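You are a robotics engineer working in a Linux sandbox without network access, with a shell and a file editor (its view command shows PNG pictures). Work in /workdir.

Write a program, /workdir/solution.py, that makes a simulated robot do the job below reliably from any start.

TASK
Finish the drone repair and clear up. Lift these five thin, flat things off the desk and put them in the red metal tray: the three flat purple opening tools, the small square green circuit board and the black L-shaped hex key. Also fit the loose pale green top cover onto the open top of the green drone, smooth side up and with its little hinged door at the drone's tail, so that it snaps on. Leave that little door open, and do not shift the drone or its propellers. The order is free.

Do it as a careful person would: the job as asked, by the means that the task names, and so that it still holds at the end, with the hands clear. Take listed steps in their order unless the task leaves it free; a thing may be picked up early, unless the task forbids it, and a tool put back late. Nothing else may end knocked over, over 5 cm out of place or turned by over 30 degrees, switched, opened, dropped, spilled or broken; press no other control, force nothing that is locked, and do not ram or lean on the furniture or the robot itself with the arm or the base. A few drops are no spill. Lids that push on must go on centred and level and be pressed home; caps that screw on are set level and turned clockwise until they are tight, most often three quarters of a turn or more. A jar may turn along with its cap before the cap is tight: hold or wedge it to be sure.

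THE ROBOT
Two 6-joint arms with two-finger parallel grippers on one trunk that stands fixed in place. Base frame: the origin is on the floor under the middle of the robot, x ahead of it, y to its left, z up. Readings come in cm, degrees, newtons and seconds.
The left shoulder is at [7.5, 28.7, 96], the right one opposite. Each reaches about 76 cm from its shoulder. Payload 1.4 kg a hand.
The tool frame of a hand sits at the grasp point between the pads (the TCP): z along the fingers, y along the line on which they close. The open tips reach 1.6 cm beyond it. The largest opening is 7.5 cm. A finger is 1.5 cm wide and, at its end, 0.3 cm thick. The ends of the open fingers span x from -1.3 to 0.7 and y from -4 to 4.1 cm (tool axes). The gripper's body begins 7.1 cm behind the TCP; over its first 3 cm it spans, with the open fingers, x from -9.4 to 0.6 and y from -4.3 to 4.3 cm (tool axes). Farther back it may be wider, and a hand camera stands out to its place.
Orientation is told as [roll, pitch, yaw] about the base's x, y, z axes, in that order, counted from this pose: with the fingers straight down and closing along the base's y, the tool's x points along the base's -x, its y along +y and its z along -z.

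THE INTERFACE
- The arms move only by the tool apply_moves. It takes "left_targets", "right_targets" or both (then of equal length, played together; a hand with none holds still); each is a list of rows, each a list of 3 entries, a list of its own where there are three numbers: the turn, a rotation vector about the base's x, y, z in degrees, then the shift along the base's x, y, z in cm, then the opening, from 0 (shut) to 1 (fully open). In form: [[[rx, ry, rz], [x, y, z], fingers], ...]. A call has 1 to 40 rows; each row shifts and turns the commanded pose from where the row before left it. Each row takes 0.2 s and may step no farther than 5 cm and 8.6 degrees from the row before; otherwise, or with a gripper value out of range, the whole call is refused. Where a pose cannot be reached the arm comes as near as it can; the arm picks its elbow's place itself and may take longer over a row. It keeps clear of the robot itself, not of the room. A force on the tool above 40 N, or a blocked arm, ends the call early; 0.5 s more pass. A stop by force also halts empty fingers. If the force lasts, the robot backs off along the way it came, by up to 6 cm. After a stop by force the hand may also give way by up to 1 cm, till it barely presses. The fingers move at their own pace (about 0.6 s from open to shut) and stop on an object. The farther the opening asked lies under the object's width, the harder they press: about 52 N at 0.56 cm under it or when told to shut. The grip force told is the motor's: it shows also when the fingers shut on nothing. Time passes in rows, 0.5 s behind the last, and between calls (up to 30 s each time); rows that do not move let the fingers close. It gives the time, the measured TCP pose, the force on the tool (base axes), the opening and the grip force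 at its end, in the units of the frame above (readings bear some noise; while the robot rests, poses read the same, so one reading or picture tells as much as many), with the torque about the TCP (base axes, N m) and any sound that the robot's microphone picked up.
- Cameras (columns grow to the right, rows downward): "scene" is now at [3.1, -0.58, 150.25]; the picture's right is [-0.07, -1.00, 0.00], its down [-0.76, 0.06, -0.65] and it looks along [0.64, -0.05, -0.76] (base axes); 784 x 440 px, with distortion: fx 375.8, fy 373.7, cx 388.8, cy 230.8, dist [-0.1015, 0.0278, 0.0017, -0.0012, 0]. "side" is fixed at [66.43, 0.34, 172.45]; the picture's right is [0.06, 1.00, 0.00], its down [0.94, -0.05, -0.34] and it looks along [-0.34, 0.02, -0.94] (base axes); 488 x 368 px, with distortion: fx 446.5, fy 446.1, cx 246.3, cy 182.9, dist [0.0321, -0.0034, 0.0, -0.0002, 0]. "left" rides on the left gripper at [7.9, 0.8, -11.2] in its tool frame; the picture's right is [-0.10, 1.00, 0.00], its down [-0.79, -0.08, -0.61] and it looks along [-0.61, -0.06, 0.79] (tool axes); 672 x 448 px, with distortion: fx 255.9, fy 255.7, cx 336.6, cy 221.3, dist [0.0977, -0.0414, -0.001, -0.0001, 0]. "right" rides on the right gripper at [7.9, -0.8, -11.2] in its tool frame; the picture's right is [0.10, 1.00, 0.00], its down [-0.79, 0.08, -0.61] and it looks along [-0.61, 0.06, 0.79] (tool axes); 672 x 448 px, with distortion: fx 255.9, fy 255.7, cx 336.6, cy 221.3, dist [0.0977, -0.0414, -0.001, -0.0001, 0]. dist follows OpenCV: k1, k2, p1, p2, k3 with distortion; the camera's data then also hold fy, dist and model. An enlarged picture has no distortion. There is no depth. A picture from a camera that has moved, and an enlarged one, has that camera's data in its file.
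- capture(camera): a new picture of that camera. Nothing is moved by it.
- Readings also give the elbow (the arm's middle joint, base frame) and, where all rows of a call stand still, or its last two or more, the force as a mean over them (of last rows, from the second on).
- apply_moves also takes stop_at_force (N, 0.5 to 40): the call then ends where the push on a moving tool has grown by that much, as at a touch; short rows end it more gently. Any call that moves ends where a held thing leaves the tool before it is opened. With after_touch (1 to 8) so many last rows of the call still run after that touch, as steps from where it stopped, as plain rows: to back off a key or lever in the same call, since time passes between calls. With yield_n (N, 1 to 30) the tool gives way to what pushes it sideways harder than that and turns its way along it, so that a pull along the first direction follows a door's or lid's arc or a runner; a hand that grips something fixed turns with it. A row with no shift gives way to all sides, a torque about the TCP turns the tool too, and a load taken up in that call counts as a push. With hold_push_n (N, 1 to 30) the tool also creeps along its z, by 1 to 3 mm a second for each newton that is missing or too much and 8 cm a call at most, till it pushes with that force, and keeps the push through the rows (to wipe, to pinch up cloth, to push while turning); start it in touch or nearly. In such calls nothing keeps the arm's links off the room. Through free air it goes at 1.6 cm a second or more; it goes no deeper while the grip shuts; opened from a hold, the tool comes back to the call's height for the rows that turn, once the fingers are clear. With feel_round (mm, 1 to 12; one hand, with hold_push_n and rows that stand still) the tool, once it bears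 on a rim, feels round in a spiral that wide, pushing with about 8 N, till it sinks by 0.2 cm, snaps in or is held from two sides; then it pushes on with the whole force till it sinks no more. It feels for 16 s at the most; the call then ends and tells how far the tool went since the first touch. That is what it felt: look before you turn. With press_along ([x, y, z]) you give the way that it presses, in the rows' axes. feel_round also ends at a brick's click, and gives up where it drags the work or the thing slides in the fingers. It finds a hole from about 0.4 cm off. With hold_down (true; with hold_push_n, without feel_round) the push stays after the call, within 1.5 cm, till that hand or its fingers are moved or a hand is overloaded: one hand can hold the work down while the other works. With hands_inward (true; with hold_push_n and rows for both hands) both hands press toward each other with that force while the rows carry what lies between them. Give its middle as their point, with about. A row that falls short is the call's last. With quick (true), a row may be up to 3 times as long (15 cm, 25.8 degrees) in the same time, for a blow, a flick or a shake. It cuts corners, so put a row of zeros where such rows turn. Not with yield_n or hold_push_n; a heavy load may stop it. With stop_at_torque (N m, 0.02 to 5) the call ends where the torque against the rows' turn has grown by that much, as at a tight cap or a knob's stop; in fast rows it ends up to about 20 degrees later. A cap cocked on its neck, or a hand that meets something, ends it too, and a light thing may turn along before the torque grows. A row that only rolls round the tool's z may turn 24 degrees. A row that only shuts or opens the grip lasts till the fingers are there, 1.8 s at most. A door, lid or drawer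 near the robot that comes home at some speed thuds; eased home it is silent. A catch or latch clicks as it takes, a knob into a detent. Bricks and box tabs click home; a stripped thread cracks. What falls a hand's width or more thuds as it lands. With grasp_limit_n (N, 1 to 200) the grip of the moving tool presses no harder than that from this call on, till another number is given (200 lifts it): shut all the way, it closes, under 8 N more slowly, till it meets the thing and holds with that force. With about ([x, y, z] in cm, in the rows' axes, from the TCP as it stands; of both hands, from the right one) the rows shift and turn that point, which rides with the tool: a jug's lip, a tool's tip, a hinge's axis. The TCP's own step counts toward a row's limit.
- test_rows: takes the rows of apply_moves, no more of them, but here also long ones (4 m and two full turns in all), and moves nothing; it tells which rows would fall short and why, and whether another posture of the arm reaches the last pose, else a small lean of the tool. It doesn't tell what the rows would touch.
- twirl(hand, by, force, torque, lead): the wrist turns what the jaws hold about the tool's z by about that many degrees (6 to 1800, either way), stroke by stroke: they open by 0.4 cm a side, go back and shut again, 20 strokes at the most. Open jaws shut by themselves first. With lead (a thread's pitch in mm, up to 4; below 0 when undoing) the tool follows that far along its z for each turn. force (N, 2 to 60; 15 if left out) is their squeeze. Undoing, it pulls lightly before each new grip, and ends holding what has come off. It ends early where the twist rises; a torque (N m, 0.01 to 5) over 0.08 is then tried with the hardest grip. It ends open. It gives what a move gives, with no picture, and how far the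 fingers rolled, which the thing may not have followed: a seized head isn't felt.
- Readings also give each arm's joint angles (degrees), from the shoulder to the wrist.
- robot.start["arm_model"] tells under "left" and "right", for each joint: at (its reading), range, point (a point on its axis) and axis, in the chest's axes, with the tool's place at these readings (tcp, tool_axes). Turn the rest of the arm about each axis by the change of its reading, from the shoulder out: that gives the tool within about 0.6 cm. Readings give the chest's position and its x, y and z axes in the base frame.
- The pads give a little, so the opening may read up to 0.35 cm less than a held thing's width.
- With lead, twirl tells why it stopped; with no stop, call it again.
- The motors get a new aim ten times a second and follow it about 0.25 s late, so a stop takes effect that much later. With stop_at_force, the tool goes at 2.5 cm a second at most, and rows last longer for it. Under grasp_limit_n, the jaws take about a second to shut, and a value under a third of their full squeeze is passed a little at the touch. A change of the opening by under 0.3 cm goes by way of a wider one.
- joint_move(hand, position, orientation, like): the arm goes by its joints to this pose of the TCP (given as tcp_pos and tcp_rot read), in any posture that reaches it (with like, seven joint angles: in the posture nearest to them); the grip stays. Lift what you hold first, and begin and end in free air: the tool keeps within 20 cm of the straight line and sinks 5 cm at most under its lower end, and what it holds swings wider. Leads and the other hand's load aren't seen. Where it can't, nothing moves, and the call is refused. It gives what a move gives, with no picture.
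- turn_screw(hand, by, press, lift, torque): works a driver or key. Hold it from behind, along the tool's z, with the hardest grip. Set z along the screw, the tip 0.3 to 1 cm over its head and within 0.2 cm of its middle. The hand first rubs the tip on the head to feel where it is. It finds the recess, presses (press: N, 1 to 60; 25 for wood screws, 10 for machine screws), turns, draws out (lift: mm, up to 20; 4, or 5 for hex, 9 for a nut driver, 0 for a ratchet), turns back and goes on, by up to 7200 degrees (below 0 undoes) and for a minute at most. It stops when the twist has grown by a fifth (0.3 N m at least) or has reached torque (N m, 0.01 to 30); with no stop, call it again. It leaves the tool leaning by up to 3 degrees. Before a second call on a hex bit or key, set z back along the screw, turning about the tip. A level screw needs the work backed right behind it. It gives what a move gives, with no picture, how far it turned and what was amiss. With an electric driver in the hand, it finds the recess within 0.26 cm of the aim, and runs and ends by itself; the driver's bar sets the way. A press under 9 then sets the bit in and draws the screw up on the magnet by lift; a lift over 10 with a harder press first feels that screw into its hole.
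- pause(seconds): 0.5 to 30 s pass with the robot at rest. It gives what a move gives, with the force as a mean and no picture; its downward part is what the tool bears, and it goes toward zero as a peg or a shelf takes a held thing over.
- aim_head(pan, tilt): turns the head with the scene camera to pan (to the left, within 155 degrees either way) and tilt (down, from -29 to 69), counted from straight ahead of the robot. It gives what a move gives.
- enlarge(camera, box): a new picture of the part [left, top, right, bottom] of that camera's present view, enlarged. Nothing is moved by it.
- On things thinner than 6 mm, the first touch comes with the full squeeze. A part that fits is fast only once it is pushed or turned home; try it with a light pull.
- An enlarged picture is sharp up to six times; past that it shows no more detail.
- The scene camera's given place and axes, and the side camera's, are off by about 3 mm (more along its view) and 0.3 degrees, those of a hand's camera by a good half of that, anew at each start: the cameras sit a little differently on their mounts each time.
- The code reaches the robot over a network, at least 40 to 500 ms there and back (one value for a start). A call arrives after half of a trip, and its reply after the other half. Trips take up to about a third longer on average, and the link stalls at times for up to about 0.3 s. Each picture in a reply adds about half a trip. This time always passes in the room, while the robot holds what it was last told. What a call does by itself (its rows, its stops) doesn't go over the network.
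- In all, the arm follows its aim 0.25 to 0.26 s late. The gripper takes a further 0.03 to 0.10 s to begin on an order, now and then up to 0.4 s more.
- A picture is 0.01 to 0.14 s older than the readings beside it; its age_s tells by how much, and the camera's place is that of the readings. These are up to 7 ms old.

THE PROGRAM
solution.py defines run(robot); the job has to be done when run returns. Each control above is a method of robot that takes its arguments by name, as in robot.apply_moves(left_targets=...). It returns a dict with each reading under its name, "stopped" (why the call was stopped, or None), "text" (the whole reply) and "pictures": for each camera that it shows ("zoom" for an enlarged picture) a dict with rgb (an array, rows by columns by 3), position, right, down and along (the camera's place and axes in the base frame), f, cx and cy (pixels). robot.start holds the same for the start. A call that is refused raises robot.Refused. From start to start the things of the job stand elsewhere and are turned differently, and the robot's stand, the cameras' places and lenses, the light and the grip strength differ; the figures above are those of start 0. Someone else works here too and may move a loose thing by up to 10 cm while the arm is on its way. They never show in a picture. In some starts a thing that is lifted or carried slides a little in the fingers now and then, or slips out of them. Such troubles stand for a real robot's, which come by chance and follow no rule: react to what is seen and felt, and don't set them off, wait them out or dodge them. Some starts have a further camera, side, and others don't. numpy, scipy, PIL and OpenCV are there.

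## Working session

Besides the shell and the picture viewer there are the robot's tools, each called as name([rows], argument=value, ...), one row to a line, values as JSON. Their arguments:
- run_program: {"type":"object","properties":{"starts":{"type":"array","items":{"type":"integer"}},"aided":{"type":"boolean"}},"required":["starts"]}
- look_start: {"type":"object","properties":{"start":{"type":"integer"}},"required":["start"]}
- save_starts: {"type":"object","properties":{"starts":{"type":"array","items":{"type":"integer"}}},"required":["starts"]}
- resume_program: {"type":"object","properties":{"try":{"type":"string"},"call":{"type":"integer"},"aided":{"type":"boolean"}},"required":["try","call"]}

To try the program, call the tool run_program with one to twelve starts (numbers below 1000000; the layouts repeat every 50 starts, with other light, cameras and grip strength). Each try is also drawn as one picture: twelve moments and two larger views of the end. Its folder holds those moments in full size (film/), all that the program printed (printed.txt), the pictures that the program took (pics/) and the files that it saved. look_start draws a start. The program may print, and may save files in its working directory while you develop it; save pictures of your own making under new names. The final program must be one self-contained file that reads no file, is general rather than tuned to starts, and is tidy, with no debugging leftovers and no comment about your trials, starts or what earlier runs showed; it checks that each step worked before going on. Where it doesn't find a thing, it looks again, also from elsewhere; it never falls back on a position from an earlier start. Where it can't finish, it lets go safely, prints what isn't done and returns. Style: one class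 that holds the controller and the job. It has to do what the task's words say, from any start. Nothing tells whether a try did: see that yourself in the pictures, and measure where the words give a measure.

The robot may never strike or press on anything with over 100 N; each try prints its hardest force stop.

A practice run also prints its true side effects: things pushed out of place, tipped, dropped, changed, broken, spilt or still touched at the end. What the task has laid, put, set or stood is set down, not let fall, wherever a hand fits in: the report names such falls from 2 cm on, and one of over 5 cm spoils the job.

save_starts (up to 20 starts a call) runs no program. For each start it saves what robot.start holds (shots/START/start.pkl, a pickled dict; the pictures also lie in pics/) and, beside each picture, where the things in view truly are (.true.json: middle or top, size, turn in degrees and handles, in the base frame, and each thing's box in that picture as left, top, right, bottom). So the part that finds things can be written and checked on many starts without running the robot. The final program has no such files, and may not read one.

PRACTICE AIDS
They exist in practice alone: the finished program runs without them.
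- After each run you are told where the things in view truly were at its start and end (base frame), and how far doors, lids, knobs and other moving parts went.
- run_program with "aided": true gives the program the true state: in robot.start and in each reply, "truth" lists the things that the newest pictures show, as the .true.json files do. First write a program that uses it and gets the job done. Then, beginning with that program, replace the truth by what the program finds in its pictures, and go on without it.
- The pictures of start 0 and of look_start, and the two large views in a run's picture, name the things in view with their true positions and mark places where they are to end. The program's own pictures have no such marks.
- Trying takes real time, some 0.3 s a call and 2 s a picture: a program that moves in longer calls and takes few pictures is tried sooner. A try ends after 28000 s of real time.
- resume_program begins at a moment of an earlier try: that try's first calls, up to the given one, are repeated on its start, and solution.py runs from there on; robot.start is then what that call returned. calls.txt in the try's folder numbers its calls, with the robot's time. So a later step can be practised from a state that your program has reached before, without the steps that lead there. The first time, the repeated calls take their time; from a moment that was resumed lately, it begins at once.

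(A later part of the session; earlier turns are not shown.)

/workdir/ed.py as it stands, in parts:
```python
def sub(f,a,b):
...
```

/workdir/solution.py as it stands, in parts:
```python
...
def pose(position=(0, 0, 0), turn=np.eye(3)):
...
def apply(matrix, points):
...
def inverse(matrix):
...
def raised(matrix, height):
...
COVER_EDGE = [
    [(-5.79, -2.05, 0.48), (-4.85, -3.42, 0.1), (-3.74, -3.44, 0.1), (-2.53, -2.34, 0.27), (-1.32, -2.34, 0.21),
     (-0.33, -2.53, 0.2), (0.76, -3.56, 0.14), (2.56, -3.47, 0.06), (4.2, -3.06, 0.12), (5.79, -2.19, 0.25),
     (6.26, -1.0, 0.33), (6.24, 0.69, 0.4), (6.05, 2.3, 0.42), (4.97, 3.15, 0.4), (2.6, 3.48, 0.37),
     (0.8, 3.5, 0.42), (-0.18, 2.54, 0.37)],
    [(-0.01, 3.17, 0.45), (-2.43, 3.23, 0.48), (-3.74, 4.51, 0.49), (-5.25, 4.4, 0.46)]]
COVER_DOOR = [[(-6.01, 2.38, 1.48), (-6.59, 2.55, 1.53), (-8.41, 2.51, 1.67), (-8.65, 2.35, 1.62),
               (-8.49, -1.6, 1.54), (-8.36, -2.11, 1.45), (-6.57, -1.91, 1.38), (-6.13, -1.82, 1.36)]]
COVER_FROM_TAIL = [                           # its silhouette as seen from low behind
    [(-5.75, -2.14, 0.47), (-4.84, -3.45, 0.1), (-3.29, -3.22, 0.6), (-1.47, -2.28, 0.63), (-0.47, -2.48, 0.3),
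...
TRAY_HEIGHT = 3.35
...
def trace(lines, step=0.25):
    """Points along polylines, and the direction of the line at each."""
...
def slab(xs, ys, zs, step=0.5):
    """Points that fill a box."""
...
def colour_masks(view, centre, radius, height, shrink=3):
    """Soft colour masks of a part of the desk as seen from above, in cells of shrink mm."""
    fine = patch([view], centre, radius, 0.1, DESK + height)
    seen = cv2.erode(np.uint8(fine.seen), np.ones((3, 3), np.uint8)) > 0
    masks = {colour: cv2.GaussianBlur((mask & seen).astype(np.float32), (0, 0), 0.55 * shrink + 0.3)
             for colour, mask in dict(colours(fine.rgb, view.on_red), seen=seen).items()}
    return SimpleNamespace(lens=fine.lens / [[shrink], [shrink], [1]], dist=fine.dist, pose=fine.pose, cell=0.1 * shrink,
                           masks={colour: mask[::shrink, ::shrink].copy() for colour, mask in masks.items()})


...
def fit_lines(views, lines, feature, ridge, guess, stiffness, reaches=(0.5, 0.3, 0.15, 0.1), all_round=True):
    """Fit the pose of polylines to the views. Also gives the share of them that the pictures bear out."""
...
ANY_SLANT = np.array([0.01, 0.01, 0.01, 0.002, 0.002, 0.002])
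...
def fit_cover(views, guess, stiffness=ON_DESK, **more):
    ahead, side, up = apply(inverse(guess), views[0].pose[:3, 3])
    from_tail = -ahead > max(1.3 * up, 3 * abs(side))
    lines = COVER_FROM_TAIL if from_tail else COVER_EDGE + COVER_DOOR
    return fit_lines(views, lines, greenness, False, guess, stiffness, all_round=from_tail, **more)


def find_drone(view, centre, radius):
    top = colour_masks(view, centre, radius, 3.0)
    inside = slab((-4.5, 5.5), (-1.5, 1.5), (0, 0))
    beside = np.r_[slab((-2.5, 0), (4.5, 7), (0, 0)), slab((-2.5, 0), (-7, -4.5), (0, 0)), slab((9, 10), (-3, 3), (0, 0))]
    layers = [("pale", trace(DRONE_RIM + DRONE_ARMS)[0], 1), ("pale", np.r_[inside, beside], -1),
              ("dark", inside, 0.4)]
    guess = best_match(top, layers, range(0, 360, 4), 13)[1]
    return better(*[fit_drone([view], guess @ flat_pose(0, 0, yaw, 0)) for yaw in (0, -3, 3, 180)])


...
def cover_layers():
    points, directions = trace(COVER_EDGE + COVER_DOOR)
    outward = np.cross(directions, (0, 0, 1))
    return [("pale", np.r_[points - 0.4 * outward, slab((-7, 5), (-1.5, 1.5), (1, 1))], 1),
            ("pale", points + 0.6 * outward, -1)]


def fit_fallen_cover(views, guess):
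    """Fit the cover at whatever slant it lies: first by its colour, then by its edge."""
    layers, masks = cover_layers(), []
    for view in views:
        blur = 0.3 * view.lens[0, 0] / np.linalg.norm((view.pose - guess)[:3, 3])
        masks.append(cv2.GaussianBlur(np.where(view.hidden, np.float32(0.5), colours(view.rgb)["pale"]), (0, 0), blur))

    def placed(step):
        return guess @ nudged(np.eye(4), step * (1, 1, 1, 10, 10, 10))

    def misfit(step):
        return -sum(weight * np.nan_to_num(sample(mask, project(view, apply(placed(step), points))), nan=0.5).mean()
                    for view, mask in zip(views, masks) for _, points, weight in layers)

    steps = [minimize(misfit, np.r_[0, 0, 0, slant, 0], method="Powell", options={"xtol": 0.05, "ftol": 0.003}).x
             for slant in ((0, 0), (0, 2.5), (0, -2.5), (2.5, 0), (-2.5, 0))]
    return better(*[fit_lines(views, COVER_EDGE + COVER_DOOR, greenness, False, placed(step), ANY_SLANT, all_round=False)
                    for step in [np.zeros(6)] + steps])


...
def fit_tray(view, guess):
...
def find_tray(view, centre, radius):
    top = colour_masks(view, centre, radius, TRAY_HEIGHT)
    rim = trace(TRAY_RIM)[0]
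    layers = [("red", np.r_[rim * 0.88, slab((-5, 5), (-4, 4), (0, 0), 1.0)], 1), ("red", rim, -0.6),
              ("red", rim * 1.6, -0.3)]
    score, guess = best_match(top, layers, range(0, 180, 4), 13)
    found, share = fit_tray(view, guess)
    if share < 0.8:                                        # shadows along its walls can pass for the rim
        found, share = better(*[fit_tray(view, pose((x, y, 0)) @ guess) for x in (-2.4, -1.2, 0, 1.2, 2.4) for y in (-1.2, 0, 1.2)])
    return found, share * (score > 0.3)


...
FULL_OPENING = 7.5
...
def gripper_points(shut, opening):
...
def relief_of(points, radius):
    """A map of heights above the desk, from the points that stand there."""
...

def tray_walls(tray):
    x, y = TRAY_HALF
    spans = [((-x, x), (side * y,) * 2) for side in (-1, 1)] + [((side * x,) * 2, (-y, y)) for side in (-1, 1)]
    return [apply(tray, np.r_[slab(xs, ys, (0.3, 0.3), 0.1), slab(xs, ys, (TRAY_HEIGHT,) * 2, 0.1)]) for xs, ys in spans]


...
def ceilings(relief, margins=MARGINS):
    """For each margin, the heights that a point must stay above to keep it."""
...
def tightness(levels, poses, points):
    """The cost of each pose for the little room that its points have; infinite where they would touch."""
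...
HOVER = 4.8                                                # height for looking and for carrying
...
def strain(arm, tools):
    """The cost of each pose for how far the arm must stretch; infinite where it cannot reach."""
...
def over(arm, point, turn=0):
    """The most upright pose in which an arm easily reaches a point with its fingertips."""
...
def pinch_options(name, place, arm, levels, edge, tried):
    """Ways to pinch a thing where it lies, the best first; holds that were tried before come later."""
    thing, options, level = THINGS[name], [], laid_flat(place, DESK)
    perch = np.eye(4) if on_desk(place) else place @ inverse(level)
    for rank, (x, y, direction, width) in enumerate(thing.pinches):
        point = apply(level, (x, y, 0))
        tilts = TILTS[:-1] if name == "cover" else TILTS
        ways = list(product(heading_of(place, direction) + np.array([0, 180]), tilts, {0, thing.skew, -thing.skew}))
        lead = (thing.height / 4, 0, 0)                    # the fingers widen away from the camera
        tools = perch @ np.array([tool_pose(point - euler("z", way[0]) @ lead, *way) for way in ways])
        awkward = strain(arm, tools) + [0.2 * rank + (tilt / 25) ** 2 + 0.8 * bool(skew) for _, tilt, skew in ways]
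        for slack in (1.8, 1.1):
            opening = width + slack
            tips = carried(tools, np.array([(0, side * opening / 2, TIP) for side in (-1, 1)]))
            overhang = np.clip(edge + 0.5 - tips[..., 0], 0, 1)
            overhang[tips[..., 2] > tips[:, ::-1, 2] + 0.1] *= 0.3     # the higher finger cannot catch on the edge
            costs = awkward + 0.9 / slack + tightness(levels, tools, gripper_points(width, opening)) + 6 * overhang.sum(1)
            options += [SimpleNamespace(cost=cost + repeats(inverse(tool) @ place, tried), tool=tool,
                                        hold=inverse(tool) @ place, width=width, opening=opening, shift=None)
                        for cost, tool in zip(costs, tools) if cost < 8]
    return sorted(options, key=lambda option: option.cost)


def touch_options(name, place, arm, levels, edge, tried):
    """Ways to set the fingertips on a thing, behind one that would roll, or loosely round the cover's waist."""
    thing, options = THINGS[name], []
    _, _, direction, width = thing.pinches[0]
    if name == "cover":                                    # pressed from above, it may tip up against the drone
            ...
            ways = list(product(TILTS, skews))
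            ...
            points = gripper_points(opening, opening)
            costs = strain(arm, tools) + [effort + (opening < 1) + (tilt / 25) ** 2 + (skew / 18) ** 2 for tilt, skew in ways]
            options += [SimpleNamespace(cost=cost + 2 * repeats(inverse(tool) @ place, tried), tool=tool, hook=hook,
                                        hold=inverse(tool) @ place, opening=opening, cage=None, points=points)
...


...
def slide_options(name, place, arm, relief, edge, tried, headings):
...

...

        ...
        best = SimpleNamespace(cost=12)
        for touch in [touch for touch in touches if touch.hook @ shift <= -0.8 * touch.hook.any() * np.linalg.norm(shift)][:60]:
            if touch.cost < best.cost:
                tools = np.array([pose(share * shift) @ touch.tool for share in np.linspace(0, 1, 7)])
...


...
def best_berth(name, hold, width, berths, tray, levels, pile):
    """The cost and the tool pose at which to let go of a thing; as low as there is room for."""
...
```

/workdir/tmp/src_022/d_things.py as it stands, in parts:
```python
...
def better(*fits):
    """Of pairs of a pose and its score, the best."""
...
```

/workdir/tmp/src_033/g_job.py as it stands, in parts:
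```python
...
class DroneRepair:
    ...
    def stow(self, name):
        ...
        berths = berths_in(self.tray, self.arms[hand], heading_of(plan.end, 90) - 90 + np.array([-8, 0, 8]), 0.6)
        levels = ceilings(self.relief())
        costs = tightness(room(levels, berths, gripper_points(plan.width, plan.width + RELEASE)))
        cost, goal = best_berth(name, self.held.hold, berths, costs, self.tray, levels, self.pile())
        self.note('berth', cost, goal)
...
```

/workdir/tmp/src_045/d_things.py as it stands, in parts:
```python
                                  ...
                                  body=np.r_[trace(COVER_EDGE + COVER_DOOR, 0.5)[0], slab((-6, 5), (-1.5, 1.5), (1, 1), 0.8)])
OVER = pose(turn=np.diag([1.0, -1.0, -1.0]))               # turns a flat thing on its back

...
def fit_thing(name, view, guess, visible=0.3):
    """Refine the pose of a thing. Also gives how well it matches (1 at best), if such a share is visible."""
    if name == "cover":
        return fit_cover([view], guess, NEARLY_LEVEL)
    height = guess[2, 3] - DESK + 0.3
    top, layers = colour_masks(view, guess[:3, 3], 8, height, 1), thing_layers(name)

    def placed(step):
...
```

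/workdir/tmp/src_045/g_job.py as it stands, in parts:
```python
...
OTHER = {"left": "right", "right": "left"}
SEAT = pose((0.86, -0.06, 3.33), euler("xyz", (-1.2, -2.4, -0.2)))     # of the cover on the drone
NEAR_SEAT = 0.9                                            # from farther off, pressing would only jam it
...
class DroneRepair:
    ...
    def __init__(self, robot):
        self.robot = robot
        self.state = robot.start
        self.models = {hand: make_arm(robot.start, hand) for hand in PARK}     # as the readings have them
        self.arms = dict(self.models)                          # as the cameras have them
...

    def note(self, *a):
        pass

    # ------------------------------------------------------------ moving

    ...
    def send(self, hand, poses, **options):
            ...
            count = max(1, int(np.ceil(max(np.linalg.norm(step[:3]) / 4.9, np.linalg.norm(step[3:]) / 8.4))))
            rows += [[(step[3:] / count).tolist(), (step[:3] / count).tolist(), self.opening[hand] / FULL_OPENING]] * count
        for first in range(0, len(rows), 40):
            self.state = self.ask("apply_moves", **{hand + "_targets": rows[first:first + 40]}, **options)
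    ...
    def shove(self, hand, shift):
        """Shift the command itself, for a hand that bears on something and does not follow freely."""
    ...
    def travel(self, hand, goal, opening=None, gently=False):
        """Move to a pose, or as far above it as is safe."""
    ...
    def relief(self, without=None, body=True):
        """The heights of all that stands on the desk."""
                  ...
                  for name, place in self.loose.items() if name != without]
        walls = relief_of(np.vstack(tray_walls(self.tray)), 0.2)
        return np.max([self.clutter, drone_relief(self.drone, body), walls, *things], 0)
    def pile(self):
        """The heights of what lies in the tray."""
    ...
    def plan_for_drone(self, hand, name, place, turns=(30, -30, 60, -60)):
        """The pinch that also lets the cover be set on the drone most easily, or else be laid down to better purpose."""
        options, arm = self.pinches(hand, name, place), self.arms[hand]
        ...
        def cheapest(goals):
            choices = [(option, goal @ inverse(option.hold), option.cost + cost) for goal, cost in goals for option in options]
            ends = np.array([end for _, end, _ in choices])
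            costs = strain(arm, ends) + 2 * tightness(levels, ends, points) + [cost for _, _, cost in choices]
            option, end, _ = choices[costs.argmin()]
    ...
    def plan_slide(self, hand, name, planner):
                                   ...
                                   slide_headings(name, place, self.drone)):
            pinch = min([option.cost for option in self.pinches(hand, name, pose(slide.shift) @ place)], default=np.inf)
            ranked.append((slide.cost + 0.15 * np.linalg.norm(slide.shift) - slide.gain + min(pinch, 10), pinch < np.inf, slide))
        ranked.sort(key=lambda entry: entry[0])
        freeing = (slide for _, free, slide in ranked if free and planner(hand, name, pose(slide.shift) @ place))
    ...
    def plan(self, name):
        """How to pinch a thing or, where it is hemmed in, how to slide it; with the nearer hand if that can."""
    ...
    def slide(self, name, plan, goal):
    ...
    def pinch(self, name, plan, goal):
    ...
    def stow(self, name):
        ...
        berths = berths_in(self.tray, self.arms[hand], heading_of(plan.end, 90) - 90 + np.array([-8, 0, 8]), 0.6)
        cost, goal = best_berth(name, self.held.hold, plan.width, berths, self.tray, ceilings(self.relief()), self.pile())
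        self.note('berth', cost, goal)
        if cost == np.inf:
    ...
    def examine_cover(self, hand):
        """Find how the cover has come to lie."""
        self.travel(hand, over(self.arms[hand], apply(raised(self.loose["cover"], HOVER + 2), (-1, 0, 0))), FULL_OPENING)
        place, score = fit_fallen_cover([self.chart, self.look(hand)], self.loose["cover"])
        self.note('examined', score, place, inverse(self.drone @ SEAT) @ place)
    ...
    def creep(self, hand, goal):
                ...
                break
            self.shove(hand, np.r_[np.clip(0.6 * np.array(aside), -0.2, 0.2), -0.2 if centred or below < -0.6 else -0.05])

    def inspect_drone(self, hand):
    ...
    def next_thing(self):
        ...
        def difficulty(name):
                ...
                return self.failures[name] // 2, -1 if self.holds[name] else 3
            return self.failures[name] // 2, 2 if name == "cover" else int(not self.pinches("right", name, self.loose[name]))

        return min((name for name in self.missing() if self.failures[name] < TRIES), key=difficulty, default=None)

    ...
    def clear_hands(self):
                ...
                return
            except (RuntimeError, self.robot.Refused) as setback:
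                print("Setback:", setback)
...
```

```bash
cd /workdir && cat > tmp/e1.py <<'E'
from ed import sub
sub('c','''    return SimpleNamespace(lens=fine.lens / [[shrink], [shrink], [1]], dist=fine.dist, pose=fine.pose, cell=0.1 * shrink,
                           masks={colour: mask[::shrink, ::shrink].copy() for colour, mask in masks.items()})''',
'''    return SimpleNamespace(masks={colour: mask[::shrink, ::shrink].copy() for colour, mask in masks.items()},
                           lens=fine.lens / [[shrink], [shrink], [1]], dist=fine.dist, pose=fine.pose,
                           cell=0.1 * shrink)''')
sub('c','''    beside = np.r_[slab((-2.5, 0), (4.5, 7), (0, 0)), slab((-2.5, 0), (-7, -4.5), (0, 0)), slab((9, 10), (-3, 3), (0, 0))]
''','''    beside = np.r_[slab((-2.5, 0), (4.5, 7), (0, 0)), slab((-2.5, 0), (-7, -4.5), (0, 0)),
                   slab((9, 10), (-3, 3), (0, 0))]
''')
sub('c','''    return better(*[fit_lines(views, COVER_EDGE + COVER_DOOR, greenness, False, placed(step), ANY_SLANT, all_round=False)
''','''    return better(*[fit_lines(views, COVER_OUTLINE, greenness, False, placed(step), ANY_SLANT, all_round=False)
''')
sub('c','COVER_FROM_TAIL = [ ','COVER_OUTLINE = COVER_EDGE + COVER_DOOR\nCOVER_FROM_TAIL = [ ')
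sub('c','COVER_FROM_TAIL if from_tail else COVER_EDGE + COVER_DOOR','COVER_FROM_TAIL if from_tail else COVER_OUTLINE')
sub('c','trace(COVER_EDGE + COVER_DOOR)','trace(COVER_OUTLINE)')
sub('c','''        found, share = better(*[fit_tray(view, pose((x, y, 0)) @ guess) for x in (-2.4, -1.2, 0, 1.2, 2.4) for y in (-1.2, 0, 1.2)])
''','''        shifts = product((-2.4, -1.2, 0, 1.2, 2.4), (-1.2, 0, 1.2), [0])
        found, share = better(*[fit_tray(view, pose(shift) @ guess) for shift in shifts])
''')
s=open('src/d_things.py').read()
a=s.index('# ---'); b=s.index('OVER = pose')
s=s[:a]+'''# ---------------------------------------------------------------- the things to be moved

def flat_thing(colour, height, outline, pinches, touches, skew=0, blade=(), rolls=False, sure=0.75):
    """A thing's description, with points that sample its shape.

    outline: the corners of its coloured part; blade: the spans of a steel part beyond that.
    pinches: places to pinch it, as x, y, the direction square to the pinch and the width there.
    touches: places to slide it by; skew: how far a pinch may lean; sure: the score at which it counts as found.
    """
    corners = np.array(outline, np.float32)
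    grid = slab((-6, 6), (-4, 4), (0, 0), 0.1)
    depth = np.array([cv2.pointPolygonTest(corners, (float(x), float(y)), True) for x, y, _ in grid])
    steel = slab(*blade, (0, 0), 0.3) if blade else np.zeros((0, 3))
    ring = np.c_[corners, np.zeros(len(corners))]
    return SimpleNamespace(
        colour=colour, height=height, pinches=pinches, touches=touches, skew=skew, blade=steel, rolls=rolls, sure=sure,
        inside=grid[(depth > 0.04) & (depth < 0.55)][::3], around=grid[np.abs(depth + 0.35) < 0.1][::3],
        body=np.r_[trace([np.r_[ring, ring[:1]]], 0.5)[0], ring, grid[depth > 0.6][::53], steel[::2]])


THINGS = {
    "hex key": flat_thing(
        colour="steel", height=0.5, skew=9, sure=0.66,
        outline=[(4.75, 3.35), (4.25, 3.35), (4.25, 0.7), (3.8, 0.25), (-4.75, 0.25), (-4.75, -0.25), (4.05, -0.25),
                 (4.75, 0.45)],
        pinches=[(1.0, 0, 0, 0.5), (-0.4, 0, 0, 0.5), (2.0, 0, 0, 0.5)], touches=[(1.0, 0), (-1.5, 0), (2.5, 0)]),
    "wedge": flat_thing(
        colour="purple", height=0.4, skew=3,
        outline=[(4.25, 0.27), (-1.8, 0.82), (-3.0, 0.75), (-4.27, 0.43), (-4.15, -1.02), (4.3, -0.27)],
        pinches=[(-2.5, 0, 0, 1.65), (-2.0, 0, 0, 1.65), (-2.9, -0.05, 0, 1.65)],
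        touches=[(-2.0, 0), (0, 0), (2.0, 0)]),
    "pry tool": flat_thing(
        colour="purple", height=0.4, rolls=True,
        outline=[(4.35, 0), (3.7, 0.38), (-3.7, 0.38), (-4.35, 0), (-3.7, -0.38), (3.7, -0.38)],
        pinches=[(0, 0, 0, 0.75), (1.3, 0, 0, 0.75), (-1.3, 0, 0, 0.75)], touches=[(0, 0)]),
    "case opener": flat_thing(
        colour="purple", height=0.4, skew=3,
        outline=[(3.2, 1.07), (-0.85, 1.07), (-0.85, -1.07), (3.55, -1.07)], blade=((-3.6, -1.0), (-0.6, 0.6)),
        pinches=[(0.6, 0, 0, 2.15), (1.6, 0, 0, 2.15)], touches=[(0.6, 0), (2.0, 0)]),
    "board": flat_thing(
        colour="green", height=0.3,
        outline=[(2.4, 2.2), (-2.4, 2.2), (-2.4, -2.2), (2.4, -2.2)],
        pinches=[(0, 0, 0, 4.4), (0, 0, 90, 4.8)], touches=[(0, 0)]),
    "cover": SimpleNamespace(
        colour="pale", height=1.3, skew=0, rolls=False, sure=0.55,
        body=np.r_[trace(COVER_OUTLINE, 0.5)[0], slab((-6, 5), (-1.5, 1.5), (1, 1), 0.8)],
        pinches=[(-1.52, 0.4, 0, 5.4)], touches=[(-1.5, 0.4)]),
}
'''+s[b:]
open('src/d_things.py','w').write(s)
sub('f','''    return [apply(tray, np.r_[slab(xs, ys, (0.3, 0.3), 0.1), slab(xs, ys, (TRAY_HEIGHT,) * 2, 0.1)]) for xs, ys in spans]
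''','''    return apply(tray, np.vstack([slab(xs, ys, (z, z), 0.1) for xs, ys in spans for z in (0.3, TRAY_HEIGHT)]))
''')
sub('f','def tray_walls(tray):\n','def tray_walls(tray):\n    """Points along the foot and the top of the tray\'s walls."""\n')
sub('g','relief_of(np.vstack(tray_walls(self.tray)), 0.2)','relief_of(tray_walls(self.tray), 0.2)')
sub('f','''            costs = awkward + 0.9 / slack + tightness(levels, tools, gripper_points(width, opening)) + 6 * overhang.sum(1)
''','''            tight = tightness(levels, tools, gripper_points(width, opening))
            costs = awkward + 0.9 / slack + tight + 6 * overhang.sum(1)
''')
sub('f','''            costs = strain(arm, tools) + [effort + (opening < 1) + (tilt / 25) ** 2 + (skew / 18) ** 2 for tilt, skew in ways]
''','''            leans = [(tilt / 25) ** 2 + (skew / 18) ** 2 for tilt, skew in ways]
            costs = strain(arm, tools) + leans + effort + (opening < 1)
''')
sub('f','''        for touch in [touch for touch in touches if touch.hook @ shift <= -0.8 * touch.hook.any() * np.linalg.norm(shift)][:60]:
''','''        pulling = [touch for touch in touches if touch.hook @ shift <= -0.8 * touch.hook.any() * np.linalg.norm(shift)]
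        for touch in pulling[:60]:
''')
sub('g','''            rows += [[(step[3:] / count).tolist(), (step[:3] / count).tolist(), self.opening[hand] / FULL_OPENING]] * count
''','''            shift, turn = (step / count).reshape(2, 3).tolist()
            rows += [[turn, shift, self.opening[hand] / FULL_OPENING]] * count
''')
sub('g','"""The pinch that also lets the cover be set on the drone most easily, or else be laid down to better purpose."""','"""The pinch that also lets the cover be set on the drone most easily, or else be laid down turned."""')
sub('g','''            choices = [(option, goal @ inverse(option.hold), option.cost + cost) for goal, cost in goals for option in options]
''','''            choices = [(option, goal @ inverse(option.hold), option.cost + cost)
                       for goal, cost in goals for option in options]
''')
sub('g','''            pinch = min([option.cost for option in self.pinches(hand, name, pose(slide.shift) @ place)], default=np.inf)
            ranked.append((slide.cost + 0.15 * np.linalg.norm(slide.shift) - slide.gain + min(pinch, 10), pinch < np.inf, slide))
''','''            pinches = self.pinches(hand, name, pose(slide.shift) @ place)
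            cost = slide.cost + 0.15 * np.linalg.norm(slide.shift) - slide.gain
            ranked.append((cost + min([pinch.cost for pinch in pinches] + [10]), bool(pinches), slide))
''')
sub('g','''        cost, goal = best_berth(name, self.held.hold, plan.width, berths, self.tray, ceilings(self.relief()), self.pile())
''','''        levels = ceilings(self.relief())
        cost, goal = best_berth(name, self.held.hold, plan.width, berths, self.tray, levels, self.pile())
''')
sub('g','''        self.travel(hand, over(self.arms[hand], apply(raised(self.loose["cover"], HOVER + 2), (-1, 0, 0))), FULL_OPENING)
''','''        above = apply(raised(self.loose["cover"], HOVER + 2), (-1, 0, 0))
        self.travel(hand, over(self.arms[hand], above), FULL_OPENING)
''')
sub('g','''            self.shove(hand, np.r_[np.clip(0.6 * np.array(aside), -0.2, 0.2), -0.2 if centred or below < -0.6 else -0.05])
''','''            sinking = 0.2 if centred or below < -0.6 else 0.05
            self.shove(hand, np.r_[np.clip(0.6 * np.array(aside), -0.2, 0.2), -sinking])
''')
sub('g','''            return self.failures[name] // 2, 2 if name == "cover" else int(not self.pinches("right", name, self.loose[name]))

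''','''            if name == "cover":
                return self.failures[name] // 2, 2
            return self.failures[name] // 2, int(not self.pinches("right", name, self.loose[name]))

''')
sub('g','SEAT = pose((0.86, -0.06, 3.33)','SEAT = pose((0.91, -0.06, 3.33)')
sub('g','''        self.state = robot.start
''','''        self.setbacks = (RuntimeError, ValueError, cv2.error, robot.Refused)   # of a step, a fit or a call
        self.state = robot.start
''')
s=open('src/g_job.py').read()
assert s.count('except (RuntimeError, self.robot.Refused) as setback')==2
open('src/g_job.py','w').write(s.replace('except (RuntimeError, self.robot.Refused) as setback','except self.setbacks as setback'))
E
PYTHONPATH=. python tmp/e1.py
cat > mk.sh <<'E'
cd /workdir
if [ -n "$1" ]; then cat src/[a-g]_*.py $1 > solution.py
else cat src/[a-g]_*.py | python3 -c "
import sys,re
s=sys.stdin.read().replace('    def note(self, *a):\n        pass\n\n','')
sys.stdout.write(re.sub(r'(?m)^ *self\.note\(.*\n','',s))" > solution.py; fi
python3 -m py_compile solution.py
E
sh mk.sh; awk 'length>120 {print FNR": "length}' solution.py; grep -n "note" solution.py; wc -l solution.py
python - <<'E'
import ast,re
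s=open('/workdir/solution.py').read(); t=ast.parse(s)
names=[]
for n in ast.walk(t):
    if isinstance(n,ast.FunctionDef): names.append(n.name)
for n in t.body:
    if isinstance(n,ast.Assign): names+= [x.id for x in n.targets if isinstance(x,ast.Name)]
    if isinstance(n,(ast.Import,ast.ImportFrom)): names+=[a.asname or a.name for a in n.names]
print('unused',[n for n in names if len(re.findall(r'\b'+n+r'\b',s))<2])
for n in ast.walk(t):
    if isinstance(n,ast.FunctionDef):
        used={x.id for x in ast.walk(n) if isinstance(x,ast.Name) and isinstance(x.ctx,ast.Load)}
        st={x.id for x in ast.walk(n) if isinstance(x,ast.Name) and isinstance(x.ctx,ast.Store)}|{a.arg for a in n.args.args}
        u=st-used-{'_','self'}
        if u: print(n.name,u)
E
```

```text
1187:        """Look at the thing in the hand, and note how it lies in the fingers."""
1670 solution.py
unused ['__init__']
```

```bash
cd /workdir && sh mk.sh xdbg.py
```

```text
(no output)
```

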